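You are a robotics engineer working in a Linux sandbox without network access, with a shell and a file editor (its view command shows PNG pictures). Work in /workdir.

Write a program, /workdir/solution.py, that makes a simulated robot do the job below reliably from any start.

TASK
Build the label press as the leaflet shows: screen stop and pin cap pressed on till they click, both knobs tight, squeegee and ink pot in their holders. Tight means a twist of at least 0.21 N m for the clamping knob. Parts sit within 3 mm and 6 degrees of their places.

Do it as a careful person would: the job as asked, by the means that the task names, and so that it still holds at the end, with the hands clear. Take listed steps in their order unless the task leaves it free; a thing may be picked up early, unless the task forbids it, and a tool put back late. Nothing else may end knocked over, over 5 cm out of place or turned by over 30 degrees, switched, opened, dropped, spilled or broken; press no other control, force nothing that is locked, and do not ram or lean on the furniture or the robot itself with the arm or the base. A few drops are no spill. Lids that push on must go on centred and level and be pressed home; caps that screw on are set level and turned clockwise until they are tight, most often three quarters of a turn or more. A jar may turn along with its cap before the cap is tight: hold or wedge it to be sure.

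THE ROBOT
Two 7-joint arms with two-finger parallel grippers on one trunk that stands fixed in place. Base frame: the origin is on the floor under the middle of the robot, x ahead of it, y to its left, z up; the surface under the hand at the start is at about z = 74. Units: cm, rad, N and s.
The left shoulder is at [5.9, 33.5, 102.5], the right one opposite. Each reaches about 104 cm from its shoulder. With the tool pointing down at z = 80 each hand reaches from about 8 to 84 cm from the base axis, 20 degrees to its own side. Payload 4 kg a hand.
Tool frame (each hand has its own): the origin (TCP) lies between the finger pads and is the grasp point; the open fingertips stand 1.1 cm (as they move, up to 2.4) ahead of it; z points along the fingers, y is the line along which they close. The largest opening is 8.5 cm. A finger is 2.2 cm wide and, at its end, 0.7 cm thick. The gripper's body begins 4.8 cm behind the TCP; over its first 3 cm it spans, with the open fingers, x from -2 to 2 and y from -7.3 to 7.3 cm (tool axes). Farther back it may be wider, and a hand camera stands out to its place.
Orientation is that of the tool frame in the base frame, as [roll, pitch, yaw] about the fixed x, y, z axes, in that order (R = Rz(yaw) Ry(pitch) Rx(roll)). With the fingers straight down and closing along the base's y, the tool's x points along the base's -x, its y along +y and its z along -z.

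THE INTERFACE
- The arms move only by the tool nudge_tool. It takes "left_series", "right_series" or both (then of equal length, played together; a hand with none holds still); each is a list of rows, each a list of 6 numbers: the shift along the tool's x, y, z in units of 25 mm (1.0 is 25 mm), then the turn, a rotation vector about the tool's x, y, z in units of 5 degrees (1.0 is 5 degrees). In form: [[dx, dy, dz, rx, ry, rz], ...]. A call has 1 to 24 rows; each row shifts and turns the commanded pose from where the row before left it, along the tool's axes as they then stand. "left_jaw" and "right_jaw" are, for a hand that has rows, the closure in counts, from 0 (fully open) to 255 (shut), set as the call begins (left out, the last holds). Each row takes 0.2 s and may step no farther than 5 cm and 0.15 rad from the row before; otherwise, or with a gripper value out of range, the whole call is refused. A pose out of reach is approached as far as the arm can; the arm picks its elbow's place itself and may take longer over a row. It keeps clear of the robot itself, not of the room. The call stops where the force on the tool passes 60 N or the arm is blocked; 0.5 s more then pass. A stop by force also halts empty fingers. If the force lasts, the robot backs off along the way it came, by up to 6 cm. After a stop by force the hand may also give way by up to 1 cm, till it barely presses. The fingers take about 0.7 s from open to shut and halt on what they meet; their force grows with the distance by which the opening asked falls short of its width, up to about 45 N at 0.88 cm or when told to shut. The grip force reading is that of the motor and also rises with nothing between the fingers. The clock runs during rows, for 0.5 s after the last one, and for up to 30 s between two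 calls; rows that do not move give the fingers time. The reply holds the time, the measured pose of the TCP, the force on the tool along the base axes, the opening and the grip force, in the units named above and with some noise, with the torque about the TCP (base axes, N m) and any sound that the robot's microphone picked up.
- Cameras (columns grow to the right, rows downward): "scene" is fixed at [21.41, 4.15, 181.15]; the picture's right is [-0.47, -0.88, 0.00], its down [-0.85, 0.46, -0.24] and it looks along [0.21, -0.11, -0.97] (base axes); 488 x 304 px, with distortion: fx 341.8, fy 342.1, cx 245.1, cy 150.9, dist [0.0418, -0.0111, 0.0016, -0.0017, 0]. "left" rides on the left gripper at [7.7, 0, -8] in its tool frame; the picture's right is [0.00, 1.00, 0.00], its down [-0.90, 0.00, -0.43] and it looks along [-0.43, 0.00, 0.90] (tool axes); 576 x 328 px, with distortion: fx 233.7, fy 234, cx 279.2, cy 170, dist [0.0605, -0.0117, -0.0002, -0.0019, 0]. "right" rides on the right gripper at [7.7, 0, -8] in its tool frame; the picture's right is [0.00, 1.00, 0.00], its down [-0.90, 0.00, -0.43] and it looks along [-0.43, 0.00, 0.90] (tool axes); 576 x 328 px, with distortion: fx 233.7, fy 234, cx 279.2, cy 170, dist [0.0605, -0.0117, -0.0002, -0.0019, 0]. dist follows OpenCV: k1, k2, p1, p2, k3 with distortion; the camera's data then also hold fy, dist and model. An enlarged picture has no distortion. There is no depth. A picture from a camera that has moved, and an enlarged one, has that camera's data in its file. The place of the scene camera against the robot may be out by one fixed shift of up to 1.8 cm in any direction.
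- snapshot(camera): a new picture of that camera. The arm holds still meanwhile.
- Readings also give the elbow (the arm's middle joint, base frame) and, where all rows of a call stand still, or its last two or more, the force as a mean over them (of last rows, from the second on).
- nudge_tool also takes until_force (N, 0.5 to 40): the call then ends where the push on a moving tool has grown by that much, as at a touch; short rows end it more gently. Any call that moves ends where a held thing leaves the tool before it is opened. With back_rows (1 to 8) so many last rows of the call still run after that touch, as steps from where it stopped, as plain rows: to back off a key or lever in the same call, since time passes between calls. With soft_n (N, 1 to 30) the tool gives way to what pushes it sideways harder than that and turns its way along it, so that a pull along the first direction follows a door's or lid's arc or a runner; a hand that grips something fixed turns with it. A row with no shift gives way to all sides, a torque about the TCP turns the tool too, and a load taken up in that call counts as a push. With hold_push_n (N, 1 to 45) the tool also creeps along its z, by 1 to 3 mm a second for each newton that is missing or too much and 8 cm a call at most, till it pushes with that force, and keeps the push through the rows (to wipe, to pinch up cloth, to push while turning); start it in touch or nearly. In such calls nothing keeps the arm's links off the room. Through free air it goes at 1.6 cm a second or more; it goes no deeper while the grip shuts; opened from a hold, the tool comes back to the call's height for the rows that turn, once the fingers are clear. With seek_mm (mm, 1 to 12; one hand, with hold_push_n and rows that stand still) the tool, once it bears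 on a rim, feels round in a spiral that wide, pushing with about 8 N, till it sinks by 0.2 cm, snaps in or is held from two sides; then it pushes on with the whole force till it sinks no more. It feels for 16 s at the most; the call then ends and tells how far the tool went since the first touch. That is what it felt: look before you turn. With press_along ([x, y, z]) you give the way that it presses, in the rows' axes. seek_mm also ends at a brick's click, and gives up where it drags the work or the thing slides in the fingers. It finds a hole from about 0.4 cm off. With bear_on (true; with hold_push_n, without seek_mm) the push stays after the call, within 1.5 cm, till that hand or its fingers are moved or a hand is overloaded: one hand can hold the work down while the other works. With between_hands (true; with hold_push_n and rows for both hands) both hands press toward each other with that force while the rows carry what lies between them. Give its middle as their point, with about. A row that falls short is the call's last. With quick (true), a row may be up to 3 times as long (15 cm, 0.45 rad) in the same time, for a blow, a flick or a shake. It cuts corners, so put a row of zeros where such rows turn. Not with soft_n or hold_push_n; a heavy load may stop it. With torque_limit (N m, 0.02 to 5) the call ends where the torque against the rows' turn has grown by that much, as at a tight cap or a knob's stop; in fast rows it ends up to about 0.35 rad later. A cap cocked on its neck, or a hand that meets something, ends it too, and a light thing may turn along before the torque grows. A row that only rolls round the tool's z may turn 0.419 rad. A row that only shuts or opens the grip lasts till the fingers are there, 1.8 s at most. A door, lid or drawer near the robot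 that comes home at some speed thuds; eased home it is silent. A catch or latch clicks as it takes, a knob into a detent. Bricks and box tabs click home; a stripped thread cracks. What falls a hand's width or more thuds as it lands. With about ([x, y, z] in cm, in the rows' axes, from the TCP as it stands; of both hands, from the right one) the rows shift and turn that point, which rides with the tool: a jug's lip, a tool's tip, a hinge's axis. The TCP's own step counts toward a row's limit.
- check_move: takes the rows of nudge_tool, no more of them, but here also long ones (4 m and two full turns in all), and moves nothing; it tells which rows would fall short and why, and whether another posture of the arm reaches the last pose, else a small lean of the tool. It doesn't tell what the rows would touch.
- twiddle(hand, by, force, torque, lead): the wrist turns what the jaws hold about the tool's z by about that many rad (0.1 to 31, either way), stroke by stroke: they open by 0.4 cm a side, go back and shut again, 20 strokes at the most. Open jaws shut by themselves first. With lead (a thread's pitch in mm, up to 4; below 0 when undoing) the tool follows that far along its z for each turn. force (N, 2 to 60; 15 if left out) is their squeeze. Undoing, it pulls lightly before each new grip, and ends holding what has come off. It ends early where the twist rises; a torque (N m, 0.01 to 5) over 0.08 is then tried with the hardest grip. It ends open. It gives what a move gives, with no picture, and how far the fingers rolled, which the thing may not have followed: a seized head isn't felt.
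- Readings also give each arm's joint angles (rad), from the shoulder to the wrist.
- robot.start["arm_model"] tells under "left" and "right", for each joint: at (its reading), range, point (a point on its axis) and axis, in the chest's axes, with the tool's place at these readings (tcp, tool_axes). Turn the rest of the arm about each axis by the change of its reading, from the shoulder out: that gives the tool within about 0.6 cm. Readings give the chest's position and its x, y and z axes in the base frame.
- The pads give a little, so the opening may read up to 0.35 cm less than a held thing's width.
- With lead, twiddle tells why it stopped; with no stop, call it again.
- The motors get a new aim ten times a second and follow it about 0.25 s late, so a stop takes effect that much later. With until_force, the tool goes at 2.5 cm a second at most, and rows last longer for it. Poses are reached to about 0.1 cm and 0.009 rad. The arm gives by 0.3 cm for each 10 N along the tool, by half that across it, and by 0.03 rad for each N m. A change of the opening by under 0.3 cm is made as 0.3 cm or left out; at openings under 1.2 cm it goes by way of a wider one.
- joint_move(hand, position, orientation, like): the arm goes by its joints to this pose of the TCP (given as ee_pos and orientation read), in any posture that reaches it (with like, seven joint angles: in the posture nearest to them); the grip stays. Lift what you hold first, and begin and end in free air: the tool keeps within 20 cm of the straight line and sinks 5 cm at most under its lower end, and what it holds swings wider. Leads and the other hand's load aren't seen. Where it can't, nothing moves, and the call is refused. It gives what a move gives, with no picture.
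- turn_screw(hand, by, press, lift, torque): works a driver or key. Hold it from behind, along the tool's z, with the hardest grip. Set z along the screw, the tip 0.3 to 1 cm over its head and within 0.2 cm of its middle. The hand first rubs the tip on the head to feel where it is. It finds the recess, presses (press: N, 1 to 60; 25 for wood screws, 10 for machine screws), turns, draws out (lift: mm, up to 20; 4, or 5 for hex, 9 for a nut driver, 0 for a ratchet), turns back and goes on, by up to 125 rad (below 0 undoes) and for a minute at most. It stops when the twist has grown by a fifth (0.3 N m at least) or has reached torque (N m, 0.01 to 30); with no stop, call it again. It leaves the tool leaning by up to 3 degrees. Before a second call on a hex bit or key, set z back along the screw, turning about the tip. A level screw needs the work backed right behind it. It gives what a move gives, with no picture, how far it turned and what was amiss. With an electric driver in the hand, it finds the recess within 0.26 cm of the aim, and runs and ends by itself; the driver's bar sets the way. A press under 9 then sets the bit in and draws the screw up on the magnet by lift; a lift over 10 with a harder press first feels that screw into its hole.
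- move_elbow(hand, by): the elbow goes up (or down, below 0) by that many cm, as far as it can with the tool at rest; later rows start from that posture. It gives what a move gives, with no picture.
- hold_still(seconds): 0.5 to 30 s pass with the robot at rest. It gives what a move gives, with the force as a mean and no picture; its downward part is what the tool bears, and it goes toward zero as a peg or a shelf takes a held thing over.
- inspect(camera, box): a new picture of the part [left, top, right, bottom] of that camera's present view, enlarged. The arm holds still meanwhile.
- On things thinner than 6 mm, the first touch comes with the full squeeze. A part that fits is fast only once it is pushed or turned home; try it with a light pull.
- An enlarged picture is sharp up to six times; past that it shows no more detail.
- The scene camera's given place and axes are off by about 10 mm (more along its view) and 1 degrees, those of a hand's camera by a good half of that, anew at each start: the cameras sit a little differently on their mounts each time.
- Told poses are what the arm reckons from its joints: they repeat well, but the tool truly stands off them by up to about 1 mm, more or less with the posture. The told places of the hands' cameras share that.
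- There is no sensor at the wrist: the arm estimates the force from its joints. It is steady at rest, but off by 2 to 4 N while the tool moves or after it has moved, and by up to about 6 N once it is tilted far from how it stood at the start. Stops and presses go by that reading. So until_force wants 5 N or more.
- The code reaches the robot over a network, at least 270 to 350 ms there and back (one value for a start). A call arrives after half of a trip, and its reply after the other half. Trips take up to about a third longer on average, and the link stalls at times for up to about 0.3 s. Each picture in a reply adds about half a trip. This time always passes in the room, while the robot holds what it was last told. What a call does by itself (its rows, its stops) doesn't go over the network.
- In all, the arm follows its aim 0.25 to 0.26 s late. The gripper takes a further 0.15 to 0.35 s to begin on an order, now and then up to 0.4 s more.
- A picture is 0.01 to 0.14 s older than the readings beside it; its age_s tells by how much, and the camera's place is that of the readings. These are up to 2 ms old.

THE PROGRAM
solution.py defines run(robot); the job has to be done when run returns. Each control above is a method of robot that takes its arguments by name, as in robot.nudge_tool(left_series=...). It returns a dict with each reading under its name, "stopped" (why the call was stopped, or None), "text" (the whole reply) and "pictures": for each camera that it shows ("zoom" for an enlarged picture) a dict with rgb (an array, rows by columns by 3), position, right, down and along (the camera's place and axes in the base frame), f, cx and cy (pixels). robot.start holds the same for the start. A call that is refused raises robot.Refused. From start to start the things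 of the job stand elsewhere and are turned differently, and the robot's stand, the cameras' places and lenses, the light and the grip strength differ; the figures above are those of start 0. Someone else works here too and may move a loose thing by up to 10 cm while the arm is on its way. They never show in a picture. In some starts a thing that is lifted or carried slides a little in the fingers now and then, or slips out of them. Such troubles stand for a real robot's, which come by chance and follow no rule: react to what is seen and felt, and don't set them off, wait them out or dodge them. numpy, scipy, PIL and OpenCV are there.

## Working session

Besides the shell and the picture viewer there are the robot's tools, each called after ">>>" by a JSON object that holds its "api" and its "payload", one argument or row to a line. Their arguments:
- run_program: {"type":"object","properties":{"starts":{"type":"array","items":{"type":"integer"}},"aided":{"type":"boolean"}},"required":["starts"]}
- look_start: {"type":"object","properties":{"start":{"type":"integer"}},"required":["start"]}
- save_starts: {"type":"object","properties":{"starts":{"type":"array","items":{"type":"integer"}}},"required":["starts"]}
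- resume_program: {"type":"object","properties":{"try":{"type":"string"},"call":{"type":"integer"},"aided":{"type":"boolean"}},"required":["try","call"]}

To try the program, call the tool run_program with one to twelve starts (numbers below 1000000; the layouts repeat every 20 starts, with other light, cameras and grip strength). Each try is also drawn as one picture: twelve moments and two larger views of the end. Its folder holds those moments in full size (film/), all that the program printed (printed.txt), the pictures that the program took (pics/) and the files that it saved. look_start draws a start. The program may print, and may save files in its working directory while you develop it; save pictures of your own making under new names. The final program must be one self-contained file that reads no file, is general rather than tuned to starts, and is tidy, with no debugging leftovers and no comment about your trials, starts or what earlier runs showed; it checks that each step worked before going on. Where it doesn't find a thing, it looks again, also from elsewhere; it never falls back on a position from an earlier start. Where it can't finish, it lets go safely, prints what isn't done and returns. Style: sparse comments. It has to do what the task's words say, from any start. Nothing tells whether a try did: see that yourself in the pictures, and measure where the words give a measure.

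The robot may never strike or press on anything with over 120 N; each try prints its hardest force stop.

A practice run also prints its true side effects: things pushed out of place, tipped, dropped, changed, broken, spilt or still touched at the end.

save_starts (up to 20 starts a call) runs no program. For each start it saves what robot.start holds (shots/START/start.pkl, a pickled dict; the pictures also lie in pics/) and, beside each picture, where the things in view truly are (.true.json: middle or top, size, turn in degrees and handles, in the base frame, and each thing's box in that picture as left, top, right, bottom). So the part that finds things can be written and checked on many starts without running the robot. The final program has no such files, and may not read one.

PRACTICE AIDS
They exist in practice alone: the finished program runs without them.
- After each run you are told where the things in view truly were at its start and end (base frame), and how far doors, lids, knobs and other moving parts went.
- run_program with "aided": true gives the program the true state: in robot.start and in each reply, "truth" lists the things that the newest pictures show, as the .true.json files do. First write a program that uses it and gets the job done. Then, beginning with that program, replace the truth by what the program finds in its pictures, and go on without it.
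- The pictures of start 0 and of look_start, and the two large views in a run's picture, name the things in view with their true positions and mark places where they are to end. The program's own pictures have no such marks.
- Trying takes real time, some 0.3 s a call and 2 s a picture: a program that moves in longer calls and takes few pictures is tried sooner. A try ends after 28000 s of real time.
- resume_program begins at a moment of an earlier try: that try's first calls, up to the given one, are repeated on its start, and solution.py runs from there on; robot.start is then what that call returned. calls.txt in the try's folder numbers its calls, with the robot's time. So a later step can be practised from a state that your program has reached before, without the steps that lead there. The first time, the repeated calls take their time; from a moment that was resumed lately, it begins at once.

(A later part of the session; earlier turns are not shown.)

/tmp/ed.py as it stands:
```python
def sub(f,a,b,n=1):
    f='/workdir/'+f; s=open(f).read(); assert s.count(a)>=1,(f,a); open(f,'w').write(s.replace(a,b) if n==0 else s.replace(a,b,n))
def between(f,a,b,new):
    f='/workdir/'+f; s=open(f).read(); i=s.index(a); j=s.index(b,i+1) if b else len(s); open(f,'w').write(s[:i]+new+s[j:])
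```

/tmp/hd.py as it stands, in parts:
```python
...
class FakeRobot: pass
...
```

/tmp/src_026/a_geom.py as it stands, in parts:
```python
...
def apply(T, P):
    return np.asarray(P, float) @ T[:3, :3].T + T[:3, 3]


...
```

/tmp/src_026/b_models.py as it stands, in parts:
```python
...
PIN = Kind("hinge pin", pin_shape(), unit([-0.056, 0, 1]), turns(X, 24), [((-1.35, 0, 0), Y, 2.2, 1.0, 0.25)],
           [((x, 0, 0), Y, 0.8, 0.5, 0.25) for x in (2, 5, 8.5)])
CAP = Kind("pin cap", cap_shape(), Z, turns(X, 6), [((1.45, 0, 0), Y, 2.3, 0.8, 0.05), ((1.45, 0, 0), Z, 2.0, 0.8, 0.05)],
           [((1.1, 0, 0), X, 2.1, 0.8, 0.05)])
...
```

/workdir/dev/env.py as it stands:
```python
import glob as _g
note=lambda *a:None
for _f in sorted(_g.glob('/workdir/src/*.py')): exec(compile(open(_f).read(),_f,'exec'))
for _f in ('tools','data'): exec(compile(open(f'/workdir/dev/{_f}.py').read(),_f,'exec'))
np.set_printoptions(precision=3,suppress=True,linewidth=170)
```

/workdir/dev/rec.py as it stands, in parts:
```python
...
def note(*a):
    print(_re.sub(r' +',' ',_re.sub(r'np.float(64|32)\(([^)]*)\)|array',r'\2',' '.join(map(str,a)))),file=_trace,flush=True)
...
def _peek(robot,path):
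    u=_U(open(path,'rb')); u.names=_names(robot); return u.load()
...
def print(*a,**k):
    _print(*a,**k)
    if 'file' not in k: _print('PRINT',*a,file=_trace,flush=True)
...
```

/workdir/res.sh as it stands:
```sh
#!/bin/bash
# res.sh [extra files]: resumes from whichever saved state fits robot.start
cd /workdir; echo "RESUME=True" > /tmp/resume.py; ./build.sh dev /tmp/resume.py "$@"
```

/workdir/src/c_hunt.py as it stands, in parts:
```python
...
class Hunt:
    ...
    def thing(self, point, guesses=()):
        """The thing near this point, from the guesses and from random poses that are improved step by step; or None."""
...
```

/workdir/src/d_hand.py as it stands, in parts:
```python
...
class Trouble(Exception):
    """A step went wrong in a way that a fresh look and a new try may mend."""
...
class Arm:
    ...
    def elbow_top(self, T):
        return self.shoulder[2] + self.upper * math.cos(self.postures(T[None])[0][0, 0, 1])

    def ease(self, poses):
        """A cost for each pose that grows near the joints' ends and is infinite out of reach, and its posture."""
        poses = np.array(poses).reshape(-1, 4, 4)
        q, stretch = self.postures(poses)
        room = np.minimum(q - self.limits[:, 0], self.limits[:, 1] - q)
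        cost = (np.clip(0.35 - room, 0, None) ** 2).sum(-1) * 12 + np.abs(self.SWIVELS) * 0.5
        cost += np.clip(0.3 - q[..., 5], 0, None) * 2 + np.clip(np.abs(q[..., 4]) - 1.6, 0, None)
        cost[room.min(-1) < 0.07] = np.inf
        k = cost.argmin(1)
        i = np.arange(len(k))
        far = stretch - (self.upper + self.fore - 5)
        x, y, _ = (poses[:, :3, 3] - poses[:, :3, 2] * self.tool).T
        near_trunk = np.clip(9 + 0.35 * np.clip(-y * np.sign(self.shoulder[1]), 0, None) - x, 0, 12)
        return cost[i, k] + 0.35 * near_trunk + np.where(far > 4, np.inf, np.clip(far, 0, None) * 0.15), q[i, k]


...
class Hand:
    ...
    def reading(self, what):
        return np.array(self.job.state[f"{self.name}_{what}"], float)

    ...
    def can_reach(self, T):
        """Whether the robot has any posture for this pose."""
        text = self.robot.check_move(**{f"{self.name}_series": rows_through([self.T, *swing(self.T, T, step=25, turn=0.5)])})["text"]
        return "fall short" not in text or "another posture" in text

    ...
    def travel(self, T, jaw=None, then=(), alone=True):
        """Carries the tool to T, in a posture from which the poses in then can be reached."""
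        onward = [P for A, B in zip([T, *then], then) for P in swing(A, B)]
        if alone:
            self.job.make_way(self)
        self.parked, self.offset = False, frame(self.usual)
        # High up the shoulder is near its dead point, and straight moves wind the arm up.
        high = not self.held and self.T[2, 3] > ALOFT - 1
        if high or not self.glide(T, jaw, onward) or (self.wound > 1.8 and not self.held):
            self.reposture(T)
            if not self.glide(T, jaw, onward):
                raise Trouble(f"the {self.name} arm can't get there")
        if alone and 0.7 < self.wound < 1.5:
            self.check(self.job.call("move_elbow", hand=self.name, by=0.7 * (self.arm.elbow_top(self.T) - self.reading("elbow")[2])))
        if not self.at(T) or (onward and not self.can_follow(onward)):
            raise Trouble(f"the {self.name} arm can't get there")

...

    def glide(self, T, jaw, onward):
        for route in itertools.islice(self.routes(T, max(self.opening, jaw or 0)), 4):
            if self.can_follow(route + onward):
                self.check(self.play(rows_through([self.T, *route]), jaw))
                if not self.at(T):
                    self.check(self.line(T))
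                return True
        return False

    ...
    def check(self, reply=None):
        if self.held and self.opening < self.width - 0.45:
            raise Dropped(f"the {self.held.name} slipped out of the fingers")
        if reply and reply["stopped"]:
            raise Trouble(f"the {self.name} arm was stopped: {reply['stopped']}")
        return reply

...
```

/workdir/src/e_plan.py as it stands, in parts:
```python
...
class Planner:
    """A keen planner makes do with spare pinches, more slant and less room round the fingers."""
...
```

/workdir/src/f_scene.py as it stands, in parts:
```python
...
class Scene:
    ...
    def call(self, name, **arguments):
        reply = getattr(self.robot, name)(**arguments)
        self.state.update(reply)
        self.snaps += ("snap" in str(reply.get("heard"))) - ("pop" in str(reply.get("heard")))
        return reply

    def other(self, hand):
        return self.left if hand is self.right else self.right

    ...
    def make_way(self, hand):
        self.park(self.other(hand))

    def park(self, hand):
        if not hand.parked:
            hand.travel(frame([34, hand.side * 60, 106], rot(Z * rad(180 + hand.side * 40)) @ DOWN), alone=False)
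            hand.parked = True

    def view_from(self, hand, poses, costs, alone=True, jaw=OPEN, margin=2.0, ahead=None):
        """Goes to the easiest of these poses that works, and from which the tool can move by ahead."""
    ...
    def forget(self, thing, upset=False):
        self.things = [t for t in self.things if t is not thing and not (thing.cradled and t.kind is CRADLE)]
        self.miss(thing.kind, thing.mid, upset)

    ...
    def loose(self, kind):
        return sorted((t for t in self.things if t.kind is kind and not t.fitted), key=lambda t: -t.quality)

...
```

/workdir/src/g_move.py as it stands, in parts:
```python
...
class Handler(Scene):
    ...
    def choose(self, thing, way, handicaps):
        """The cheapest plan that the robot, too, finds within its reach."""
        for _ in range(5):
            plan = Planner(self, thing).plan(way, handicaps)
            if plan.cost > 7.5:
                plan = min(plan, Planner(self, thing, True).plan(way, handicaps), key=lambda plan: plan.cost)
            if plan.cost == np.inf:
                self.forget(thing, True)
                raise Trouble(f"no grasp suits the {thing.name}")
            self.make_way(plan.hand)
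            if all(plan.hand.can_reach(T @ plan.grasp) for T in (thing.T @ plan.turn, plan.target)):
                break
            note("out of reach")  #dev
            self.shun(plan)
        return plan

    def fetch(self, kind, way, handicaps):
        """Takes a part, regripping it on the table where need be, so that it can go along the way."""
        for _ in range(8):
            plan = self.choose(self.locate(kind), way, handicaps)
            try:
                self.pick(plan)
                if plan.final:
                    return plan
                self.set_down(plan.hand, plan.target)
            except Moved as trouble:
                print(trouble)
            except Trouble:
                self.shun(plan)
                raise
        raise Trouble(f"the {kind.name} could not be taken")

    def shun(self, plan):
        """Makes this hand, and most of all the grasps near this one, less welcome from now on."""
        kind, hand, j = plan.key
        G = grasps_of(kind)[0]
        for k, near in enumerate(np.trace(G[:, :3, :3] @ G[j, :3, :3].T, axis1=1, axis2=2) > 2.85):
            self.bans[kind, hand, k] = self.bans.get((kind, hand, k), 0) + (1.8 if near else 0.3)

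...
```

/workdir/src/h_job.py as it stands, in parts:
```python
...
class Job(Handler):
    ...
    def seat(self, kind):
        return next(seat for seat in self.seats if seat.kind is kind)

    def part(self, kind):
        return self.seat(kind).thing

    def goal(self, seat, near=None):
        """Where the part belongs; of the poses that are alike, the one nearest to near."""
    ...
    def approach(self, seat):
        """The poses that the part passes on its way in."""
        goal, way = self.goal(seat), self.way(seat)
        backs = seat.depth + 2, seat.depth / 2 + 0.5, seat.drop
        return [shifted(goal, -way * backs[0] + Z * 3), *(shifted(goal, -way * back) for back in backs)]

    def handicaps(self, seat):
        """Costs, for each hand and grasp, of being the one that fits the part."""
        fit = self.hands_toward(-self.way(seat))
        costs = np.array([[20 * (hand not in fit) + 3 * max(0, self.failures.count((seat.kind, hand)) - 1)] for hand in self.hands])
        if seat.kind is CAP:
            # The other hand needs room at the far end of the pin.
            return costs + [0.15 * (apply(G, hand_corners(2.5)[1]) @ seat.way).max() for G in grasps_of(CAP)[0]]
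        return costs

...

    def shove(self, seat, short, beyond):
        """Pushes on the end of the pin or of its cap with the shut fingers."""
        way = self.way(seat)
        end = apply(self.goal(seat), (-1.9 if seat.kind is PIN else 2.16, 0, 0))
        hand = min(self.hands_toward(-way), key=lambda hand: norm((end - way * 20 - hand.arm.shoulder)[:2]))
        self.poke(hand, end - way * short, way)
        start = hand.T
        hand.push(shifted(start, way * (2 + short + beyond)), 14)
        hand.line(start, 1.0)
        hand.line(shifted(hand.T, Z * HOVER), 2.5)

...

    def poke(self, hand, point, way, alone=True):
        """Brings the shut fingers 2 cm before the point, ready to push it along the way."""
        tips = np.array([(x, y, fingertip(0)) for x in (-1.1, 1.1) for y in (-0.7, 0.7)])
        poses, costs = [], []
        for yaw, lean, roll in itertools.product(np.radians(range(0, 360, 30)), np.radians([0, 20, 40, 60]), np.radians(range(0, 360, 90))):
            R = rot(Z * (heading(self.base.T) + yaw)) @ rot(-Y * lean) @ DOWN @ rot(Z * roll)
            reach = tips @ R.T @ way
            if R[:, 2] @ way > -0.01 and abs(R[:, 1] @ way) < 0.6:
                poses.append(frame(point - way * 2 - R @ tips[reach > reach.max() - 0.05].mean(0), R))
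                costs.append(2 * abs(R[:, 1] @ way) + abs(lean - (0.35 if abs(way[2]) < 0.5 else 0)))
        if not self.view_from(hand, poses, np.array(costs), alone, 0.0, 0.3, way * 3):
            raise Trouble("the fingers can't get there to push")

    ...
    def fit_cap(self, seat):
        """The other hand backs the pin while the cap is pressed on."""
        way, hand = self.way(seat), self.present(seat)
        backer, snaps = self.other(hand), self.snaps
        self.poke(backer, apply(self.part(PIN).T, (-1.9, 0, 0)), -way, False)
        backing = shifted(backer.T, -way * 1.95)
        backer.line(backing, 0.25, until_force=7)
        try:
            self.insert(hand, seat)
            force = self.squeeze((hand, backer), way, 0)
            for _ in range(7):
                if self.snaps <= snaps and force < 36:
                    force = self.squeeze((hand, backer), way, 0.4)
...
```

```bash
cd /workdir && cp -r src /tmp/src_027 && cat > /tmp/e1.py <<'EOF'
exec(open('/tmp/ed.py').read())
f='src/d_hand.py'
sub(f,'''        near_trunk = np.clip(9 + 0.35 * np.clip(-y * np.sign(self.shoulder[1]), 0, None) - x, 0, 12)
        return cost[i, k] + 0.35 * near_trunk + np.where(far > 4, np.inf, np.clip(far, 0, None) * 0.15), q[i, k]
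''','''        near_trunk = 9 + 0.35 * np.clip(-y * np.sign(self.shoulder[1]), 0, None) - x
        near_other = 21 - np.hypot(x - self.shoulder[0], y + self.shoulder[1])
        cramp = np.clip(np.maximum(near_trunk, near_other), 0, 12)
        return cost[i, k] + 0.35 * cramp + np.where(far > 4, np.inf, np.clip(far, 0, None) * 0.15), q[i, k]
''')
sub(f,'''            self.check(self.job.call("move_elbow", hand=self.name, by=0.7 * (self.arm.elbow_top(self.T) - self.reading("elbow")[2])))
''','''            self.lift_elbow(0.7)
''')
sub(f,'''    def glide(self, T, jaw, onward):
''','''    def lift_elbow(self, share):
        rise = share * (self.arm.elbow_top(self.T) - self.reading("elbow")[2])
        if rise > 0.5:
            self.check(self.job.call("move_elbow", hand=self.name, by=rise))

    def glide(self, T, jaw, onward):
''')
f='src/f_scene.py'
sub(f,'''            hand.parked = True
''','''            if hand.reading("elbow")[0] > 18:
                hand.lift_elbow(0.95)  # out of the other arm's way
            hand.parked = True
''')
f='src/g_move.py'
between(f,'''        for _ in range(5):
            plan = Planner''','''    def fetch(''','''        bans = dict(self.bans)
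        for _ in range(8):
            plan = Planner(self, thing).plan(way, handicaps)
            if plan.cost > 7.5:
                plan = min(plan, Planner(self, thing, True).plan(way, handicaps), key=lambda plan: plan.cost)
            if plan.cost == np.inf:
                self.forget(thing, True)
                raise Trouble(f"no grasp suits the {thing.name}")
            self.make_way(plan.hand)
            if all(plan.hand.can_reach(T @ plan.grasp) for T in (thing.T @ plan.turn, plan.target)):
                break
            note("out of reach")  #dev
            self.shun(plan, 3)
        self.bans = bans
        return plan

''')
sub(f,'def shun(self, plan):','def shun(self, plan, weight=1):')
sub(f,'+ (1.8 if near else 0.3)','+ weight * (1.8 if near else 0.3)')
f='src/h_job.py'
sub(f,'''            # The other hand needs room at the far end of the pin.
            return costs + [''','''            # The other hand needs reach and room at the far end of the pin.
            pokes = self.pokes(self.end_of(self.seat(PIN)), -self.way(seat))[0]
            costs = costs + [[3 * np.isinf(self.other(hand).arm.ease(pokes)[0]).mean()] for hand in self.hands]
            return costs + [''')
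sub(f,'''    def shove(self, seat, short, beyond):
        """Pushes on the end of the pin or of its cap with the shut fingers."""
        way = self.way(seat)
        end = apply(self.goal(seat), (-1.9 if seat.kind is PIN else 2.16, 0, 0))
''','''    def end_of(self, seat):
        """Where the outer end of the pin or of its cap belongs."""
        return apply(self.goal(seat), (-1.9 if seat.kind is PIN else 2.16, 0, 0))

    def shove(self, seat, short, beyond):
        """Pushes on the end of the pin or of its cap with the shut fingers."""
        way, end = self.way(seat), self.end_of(seat)
''')
sub(f,'''    def poke(self, hand, point, way, alone=True):
        """Brings the shut fingers 2 cm before the point, ready to push it along the way."""
''','''    def pokes(self, point, way):
        """Poses with the shut fingers 2 cm before the point, ready to push it along the way, and their costs."""
''')
sub(f,'''        if not self.view_from(hand, poses, np.array(costs), alone, 0.0, 0.3, way * 3):
''','''        return poses, np.array(costs)

    def poke(self, hand, point, way, alone=True):
        if not self.view_from(hand, *self.pokes(point, way), alone, 0.0, 0.3, way * 3):
''')
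sub(f,'''self.poke(backer, apply(self.part(PIN).T, (-1.9, 0, 0)), -way, False)''','''self.poke(backer, self.end_of(self.seat(PIN)), -way, False)''')
EOF
python3 /tmp/e1.py; cat /tmp/ed.py; grep -n "PRINT" runs/027_start225/trace.txt; grep -n "\.T = " src/h_job.py
```

```text
def sub(f,a,b,n=1):
    f='/workdir/'+f; s=open(f).read(); assert s.count(a)>=1,(f,a); open(f,'w').write(s.replace(a,b) if n==0 else s.replace(a,b,n))
def between(f,a,b,new):
    f='/workdir/'+f; s=open(f).read(); i=s.index(a); j=s.index(b,i+1) if b else len(s); open(f,'w').write(s[:i]+new+s[j:])
422:PRINT the base is not where it was
974:PRINT the ink pot does not go in
1035:PRINT the squeegee slipped out of the fingers
1067:PRINT the squeegee slipped out of the fingers
1127:PRINT The press is built.
1143:PRINT # worst 0.27 screen stop [-0.22  0.08 -0.06] t0 y0; hinge block [ 0.16  0.18 -0.1 ] t0 y0; pin cap [ 0.09 -0.16 -0.2 ] t0 y0; knob [-0.11  0.17 -0.15] t0 y0; squeegee [-0.09  0.17 -0.1 ] t1 y0
1144:PRINT # real 3196 s, waiting 3115 s; robot 2010 s
85:                thing.T = move @ thing.T
206:            thing.T = nudged(thing.T, gap(thing.T, fit.T) * (1, 1, 0, 0, 0, 1))
460:                screen.T = nudged(place, gap(place, fit.T) * (1, 1, 0, 0, 0, 1))
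```

```bash
cd /workdir && sed -n 385,450p runs/027_start225/trace.txt | grep -v "insp \|snap \(left\|right\)\|check " | cut -c1-220; echo ......; sed -n 915,1012p runs/027_start225/trace.txt | grep -v "insp \|snap \(left\|right\)\|check " | cut -c1-220
```

```text
 # 378 643.6 nudge r4 [40.21, -29.77, 82.88] F[-1.0, 0.7, -2.1] w6.55 {'until_force': 9} stopped in row 4 (right hand): TOUCH
short 0.7
short 0.7
 # 379 646.1 nudge r5 [40.22, -29.82, 87.12] F[-0.3, 0.5, -2.1] w6.55 {'until_force': 25} 
register [ 0.71 0.189 -0.139 0. -0.013 0.002] 0.37 492
regard press head (([ 0.01, 0.01, -0.01, 0. , -0. , -0. ]), 0.15, 0.3) (([-0.66, 0.03, -0.59, 0. , -0.16, 0.01]), 0.26, 0.36)
line up [ 1.521 0.177 -1.299 0.015 -0.148 -0.003]
 # 382 648.9 nudge r3 [41.35, -29.63, 85.41] F[-1.5, 0.8, -3.0] w6.55 
register [ 0.394 -0.118 0.094 -0.003 0.009 0.001] 0.47 451
regard press head (([-0. , 0.02, 0. , -0. , -0.01, 0. ]), 0.41, 0.55) (([-0.06, 0.01, 0.13, -0. , -0.04, 0. ]), 0.41, 0.52)
line up [ 0.46 -0.069 -0.012 0.003 0.001 -0.003]
 # 385 651.3 nudge r1 [41.84, -29.68, 85.34] F[-1.3, 0.6, -2.6] w6.55 
register [-0.02 -0.02 0.068 0. 0.004 0. ] 0.52 418
regard press head (([ 0.01, 0.03, 0.01, -0. , -0.01, -0. ]), 0.36, 0.48) (([-0.07, -0. , 0.22, 0. , -0. , -0. ]), 0.4, 0.51)
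line up [ 0.051 -0.002 0.078 0.005 -0.005 -0. ]
 # 388 653.7 nudge r1 [41.91, -29.73, 85.38] F[-0.5, 0.2, -2.6] w6.55 
 # 389 656.5 nudge r15 [41.86, -29.71, 83.7] F[-3.6, 0.5, 0.3] w6.55 {'until_force': 9} stopped in row 10 (right hand): TOUCH
short 1.91
 # 390 661.3 nudge r3 [41.33, -29.57, 82.94] F[-1.4, 1.7, -1.9] w6.55 {'hold_push_n': 12, 'press_along': [-0.18, -0.02, 0.98], 'seek_mm': 3} the right tool went since the first touch: [-0.54, 0.1, -0.75] | stopped in row
short 1.24
 # 391 662.9 nudge r6 [41.23, -29.61, 82.89] F[-2.8, 1.0, 0.3] w6.55 {'until_force': 9} stopped in row 4 (right hand): TOUCH
short 1.19
 # 392 677.9 nudge r3 [40.51, -29.03, 82.73] F[-0.5, -0.6, 3.6] w6.55 {'hold_push_n': 12, 'press_along': [-0.21, -0.04, 0.98], 'seek_mm': 4} the right tool went since the first touch: [-0.77, 0.5, -0.19]
short 0.99
 # 393 679.2 nudge r5 [40.44, -28.97, 82.7] F[-0.9, 0.6, -0.1] w6.55 {'until_force': 9} stopped in row 2 (right hand): TOUCH
short 0.96
short 0.96
 # 394 681.6 nudge r4 [40.34, -29.05, 86.61] F[-1.1, 1.6, -2.4] w6.55 {'until_force': 25} 
register [ 0.03 -0.118 -0.028 -0.001 -0.001 -0.002] 0.25 453
PRINT the base is not where it was
CHECKPOINT 396
 # 397 685.2 nudge r4 [40.23, -29.04, 90.64] F[-0.5, 1.7, -2.0] w6.55 {'until_force': 15} 
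 # 399 687.5 nudge r5 [51.7, -33.9, 79.41] F[-0.5, 0.0, -2.6] w6.55 
regard press head (([-0.04, -0.01, -0.02, -0. , 0.01, 0. ]), 0.31, 0.45) (([ 0.3 , -0. , 0.42, -0. , -0.06, 0.01]), 0.34, 0.43)
 # 402 689.8 nudge r2 [51.75, -33.74, 77.5] F[-1.6, 1.8, -1.0] w6.55 
 # 403 691.2 nudge r5 [51.73, -33.75, 77.47] F[-0.3, 1.2, -2.9] w6.55 {'until_force': 6} stopped in row 3 (right hand): TOUCH
 # 404 692.6 nudge r1 [51.75, -33.75, 77.48] F[-2.0, 1.7, -1.0] w7.78 {'right_jaw': 24} 
 # 405 694.1 nudge r3 [51.69, -33.78, 79.47] F[-0.8, 1.5, 0.3] w7.78 
 # 406 695.3 nudge r2 [51.62, -33.84, 84.51] F[1.0, 0.9, -1.1] w7.78 
 # 409 698.7 nudge r8 [30.93, -29.09, 107.44] F[-0.3, 1.4, -1.1] w8.53 {'right_jaw': 0} 
base again [-0.01 0.45 -0.02 0.01 -0. 0.01] 0.72
plan press head False [ 0 27] [21 24] [ inf 0.43]
 # 414 711.6 joint r0 [51.29, -33.22, 100.98] F[-0.4, 0.9, -0.9] w8.53 
 # 416 713.8 nudge r5 [51.11, -33.44, 84.11] F[-0.6, 1.8, -0.9] w8.53 {'right_jaw': 0} 
relook press head [ 0.87 -0.72 -0. -0. 0. -0.02] 0.58 0.9
 # 419 716.1 nudge r3 [52.15, -34.01, 81.47] F[-1.0, 0.9, -0.1] w8.53 {'right_jaw': 0} 
 # 420 718.7 nudge r1 [52.13, -34.01, 77.08] F[-0.9, 0.6, -1.0] w8.53 {'until_force': 9} 
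 # 421 720.8 nudge r1 [52.13, -34.03, 77.12] F[-1.4, 0.9, -0.9] w6.55 {'right_jaw': 255} 
 # 422 722.2 nudge r3 [52.09, -34.1, 79.12] F[-1.7, 1.5, -3.3] w6.55 
 # 423 723.6 nudge r3 [52.08, -34.08, 84.22] F[-1.1, 1.6, -2.3] w6.55 
regard press head (([-0. , 0.01, -0.01, 0.01, -0.02, 0. ]), 0.52, 0.76) (([ 0.04, 0.03, -0.09, 0. , -0.01, 0. ]), 0.43, 0.67)
 # 426 726.5 nudge r5 [41.29, -28.97, 87.25] F[-0.9, 0.5, -2.2] w6.55 
......
short 0.4
 # 819 1690.0 nudge r3 [28.95, -38.02, 79.16] F[3.6, -6.9, 6.5] w3.89 {'hold_push_n': 12, 'press_along': [0.49, 0.0, 0.87], 'seek_mm': 3} the right tool went since the first touch: [0.09, 0.25, 0.04]
short 0.39
 # 820 1691.5 nudge r3 [28.92, -38.08, 79.14] F[-0.5, 1.8, 2.7] w3.89 {'until_force': 9} stopped in row 3 (right hand): TOUCH
short 0.38
 # 821 1709.0 nudge r3 [28.87, -38.14, 79.1] F[2.8, -0.3, 6.7] w3.89 {'hold_push_n': 12, 'press_along': [0.47, -0.02, 0.88], 'seek_mm': 4} the right tool went since the first touch: [-0.05, -0.05, -0.02]
short 0.35
 # 822 1710.3 nudge r2 [28.88, -38.15, 79.1] F[1.1, 0.7, 0.9] w3.89 {'until_force': 9} stopped in row 2 (right hand): TOUCH
short 0.35
short 0.35
 # 823 1712.3 nudge r3 [28.68, -38.04, 81.96] F[0.4, 2.3, -2.5] w3.89 {'until_force': 25} 
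register [ 0.026 -0.152 0.04 0.001 -0.002 -0.003] 0.52 265
regard ink pot (([ 0.01, -0.01, 0.01, 0. , 0. , -0. ]), 0.15, 0.24) (([-1.19, 0.04, 0.12, -0. , 0.2 , -0. ]), 0.21, 0.25)
line up [ 0.181 -0.198 -1.298 0.005 0.001 -0. ]
 # 826 1714.9 nudge r2 [28.86, -38.21, 80.65] F[-0.1, 0.7, -0.6] w3.89 
register [-0.019 -0.001 0.036 0.003 -0.002 -0. ] 0.5 239
regard ink pot (([ 0. , -0. , 0.01, 0. , 0.01, -0. ]), 0.15, 0.26) (([ 0.75, 0.02, -0.31, -0. , 0. , 0. ]), 0.29, 0.28)
line up [-0.023 -0.035 0.02 0.014 0.001 -0. ]
 # 829 1717.3 nudge r1 [28.83, -38.3, 80.63] F[-0.2, 1.3, -0.3] w3.89 
 # 830 1720.1 nudge r9 [28.94, -38.27, 79.1] F[-0.6, 1.2, 0.0] w3.89 {'until_force': 9} stopped in row 9 (right hand): TOUCH
short 0.34
 # 831 1726.4 nudge r3 [29.13, -38.1, 79.11] F[-1.3, 1.1, -1.6] w3.89 {'hold_push_n': 12, 'press_along': [0.5, -0.01, 0.87], 'seek_mm': 3} the right tool went since the first touch: [0.2, 0.16, -0.01] | stopped in row 3 
short 0.34
 # 832 1727.8 nudge r2 [29.09, -38.11, 79.1] F[-0.7, 0.2, -0.3] w3.89 {'until_force': 9} stopped in row 2 (right hand): TOUCH
short 0.33
 # 833 1735.5 nudge r3 [29.05, -38.36, 79.09] F[-0.7, 2.0, 0.4] w3.89 {'hold_push_n': 12, 'press_along': [0.49, -0.01, 0.87], 'seek_mm': 4} the right tool went since the first touch: [-0.05, -0.23, 0.03] | stopped in row
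short 0.34
 # 834 1736.9 nudge r2 [29.03, -38.33, 79.08] F[-0.8, 4.1, 0.6] w3.89 {'until_force': 9} stopped in row 2 (right hand): TOUCH
short 0.32
short 0.32
 # 835 1738.9 nudge r3 [29.0, -38.4, 81.97] F[-1.0, 1.3, -1.0] w3.89 {'until_force': 25} 
register [-0.083 -0.015 0.02 0.001 -0.001 -0.001] 0.56 250
regard ink pot (([ 0.02, -0.01, 0.01, 0. , 0.01, -0. ]), 0.18, 0.27) (([ 0.15, -0. , 0.02, -0. , 0.05, 0. ]), 0.18, 0.24)
line up [-0.136 0.112 -1.24 0.002 -0. 0. ]
 # 838 1741.4 nudge r2 [28.87, -38.32, 80.67] F[0.0, 1.8, -0.7] w3.89 
register [-0.027 0.021 0.035 0.004 -0.003 -0.001] 0.57 242
regard ink pot (([-0.01, -0. , 0. , 0. , 0.01, -0. ]), 0.19, 0.3) (([ 0.76, 0.02, -0.35, -0. , -0. , 0. ]), 0.29, 0.28)
line up [-0.055 0.015 -0.006 0.01 -0. 0. ]
 # 841 1743.8 nudge r1 [28.81, -38.39, 80.64] F[-0.4, 1.0, -1.7] w3.89 
 # 842 1746.4 nudge r9 [28.96, -38.35, 79.11] F[-0.9, 1.9, 0.6] w3.89 {'until_force': 9} stopped in row 9 (right hand): TOUCH
short 0.35
 # 843 1752.9 nudge r3 [29.15, -38.15, 79.09] F[-1.0, -0.2, -0.8] w3.89 {'hold_push_n': 12, 'press_along': [0.51, -0.0, 0.86], 'seek_mm': 3} the right tool went since the first touch: [0.22, 0.2, -0.02] | stopped in row 
short 0.33
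 # 844 1754.3 nudge r2 [29.13, -38.17, 79.09] F[-0.6, 0.5, 1.3] w3.89 {'until_force': 9} stopped in row 2 (right hand): TOUCH
short 0.32
 # 845 1762.0 nudge r3 [29.03, -38.36, 79.09] F[-0.1, 2.0, -1.6] w3.89 {'hold_push_n': 12, 'press_along': [0.5, -0.02, 0.86], 'seek_mm': 4} the right tool went since the first touch: [-0.12, -0.23, 0.02] | stopped in row
short 0.34
 # 846 1763.4 nudge r2 [29.02, -38.31, 79.08] F[-0.2, 0.9, -0.2] w3.89 {'until_force': 9} stopped in row 2 (right hand): TOUCH
short 0.32
short 0.32
 # 847 1765.3 nudge r3 [28.93, -38.47, 81.92] F[0.6, 0.8, -1.2] w3.89 {'until_force': 25} 
PRINT the ink pot does not go in
CHECKPOINT 847
 # 848 1767.8 nudge r4 [28.87, -38.51, 85.92] F[-1.0, 1.2, -1.1] w3.89 {'until_force': 15} 
 # 850 1771.3 nudge r11 [53.95, -15.24, 80.94] F[-0.7, 0.7, -1.5] w3.89 
regard ink pot (([ 0., 0., 0., -0., -0., 0.]), 0.19, 0.39) (([-0.15, 0.02, 0.59, -0. , -0.01, 0. ]), 0.22, 0.38)
 # 853 1773.3 nudge r1 [53.96, -15.24, 78.96] F[-0.5, 0.4, -0.9] w3.89 
 # 854 1775.4 nudge r5 [54.04, -15.23, 78.37] F[-0.9, 0.5, 0.5] w3.89 {'until_force': 6} stopped in row 5 (right hand): TOUCH
 # 855 1776.8 nudge r1 [54.03, -15.22, 78.38] F[-0.7, 0.7, 0.2] w5.08 {'right_jaw': 104} 
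 # 856 1778.2 nudge r3 [54.01, -15.18, 80.39] F[-0.1, 1.0, -0.3] w5.08 
 # 857 1779.6 nudge r3 [53.99, -15.14, 85.37] F[-0.4, 1.4, -0.1] w5.08 
plan ink pot False [64 64] [ 0 56] [ inf 0.94]
 # 861 1787.5 nudge r24 [53.72, -14.52, 85.13] F[-0.5, 1.5, -1.5] w8.53 {'right_jaw': 0} 
 # 862 1789.8 nudge r7 [53.66, -14.39, 85.01] F[0.5, 0.2, -2.2] w8.53 {'right_jaw': 0} 
relook ink pot [-0.11 0.2 -0. -0. 0. -0. ] 0.49 0.97
 # 865 1792.1 nudge r3 [53.5, -14.11, 82.02] F[-1.1, 1.8, 0.1] w6.44 {'right_jaw': 63} 
 # 866 1794.5 nudge r1 [53.58, -14.13, 77.95] F[-1.2, 0.6, 0.1] w6.44 {'until_force': 9} 
 # 867 1796.1 nudge r1 [53.59, -14.14, 78.0] F[-1.2, 0.7, 0.1] w3.92 {'right_jaw': 255} 
 # 868 1797.5 nudge r3 [53.57, -14.12, 80.0] F[0.7, 0.3, -2.7] w3.92 
 # 869 1799.0 nudge r3 [53.54, -14.09, 85.03] F[-0.8, 0.2, -2.7] w3.92 
regard ink pot (([-0.02, -0. , -0.01, -0. , -0. , 0. ]), 0.14, 0.42) (([-0.17, 0.01, -0.02, -0. , -0.01, 0. ]), 0.29, 0.56)
 # 872 1805.6 nudge r24 [35.02, -32.45, 90.44] F[0.8, 0.3, -1.1] w3.92 
 # 873 1808.3 nudge r9 [29.12, -38.26, 81.82] F[-0.2, 0.8, -1.2] w3.92 
register [-0.132 -0.029 -0.026 -0.004 -0.006 -0.004] 0.55 275
regard ink pot (([ 0. , 0.01, -0. , -0. , -0. , 0. ]), 0.29, 0.35) (([-0.92, 0.01, -0.14, -0. , 0.19, 0. ]), 0.24, 0.25)
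line up [-0.147 -0.069 -1.226 -0.004 -0.006 -0. ]
 # 877 1811.2 nudge r2 [28.92, -38.29, 80.57] F[0.5, 1.3, -1.3] w3.92 
register [-0.041 -0.029 0.011 -0.001 -0.005 -0.003] 0.6 249
regard ink pot (([ 0. , 0.02, -0. , -0. , -0. , 0. ]), 0.32, 0.38) (([ 0. , 0.01, -0. , -0. , -0. , 0. ]), 0.31, 0.37)
line up [-0.037 -0.036 0.027 0. -0.007 -0. ]
 # 880 1813.5 nudge r1 [28.92, -38.29, 80.56] F[-1.3, 2.0, -1.4] w3.92 
 # 881 1815.9 nudge r9 [28.86, -38.22, 79.57] F[0.4, 4.5, 1.7] w3.92 {'until_force': 9} stopped in row 8 (right hand): TOUCH
```

```bash
cd /workdir && cat /tmp/d0.py; ./res.sh /tmp/d0.py dev/drop.py; cat > /tmp/q2.py <<'EOF'
exec(open('/tmp/hd.py').read())
import time
for run in ('027_start214','027_start232','027_start229'):
    fs=sorted(glob.glob(f'runs/{run}/state_*.pkl'),key=lambda f:int(f.split('_')[-1][:-4]))
    for f in fs:
        job=_peek(FakeRobot(),f)
        if job.seat(PIN).done and not job.seat(CAP).done: break
    seat=job.seat(CAP); t=time.time()
    p=Planner(job,job.loose(CAP)[0]).plan(job.approach(seat),job.handicaps(seat)); print(p.hand.name,p.cost,p.final,time.time()-t)
EOF
OMP_NUM_THREADS=1 python3 /tmp/q2.py
```

```text
DROP=()
2784 solution.py
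plan pin cap False [ 0 52] [80 16] [ inf 5.15]
relay 1.49 [41.9 8. 74.9] [0. 0. 1.]
right 3.9942902615466895 False 0.8145437240600586
plan pin cap False [ 0 52] [96 32] [ inf 3.91]
right 3.9134986605907143 True 0.42577099800109863
plan pin cap False [ 0 46] [16 96] [inf 0.9]
right 0.89711282174021 True 0.45461273193359375
```

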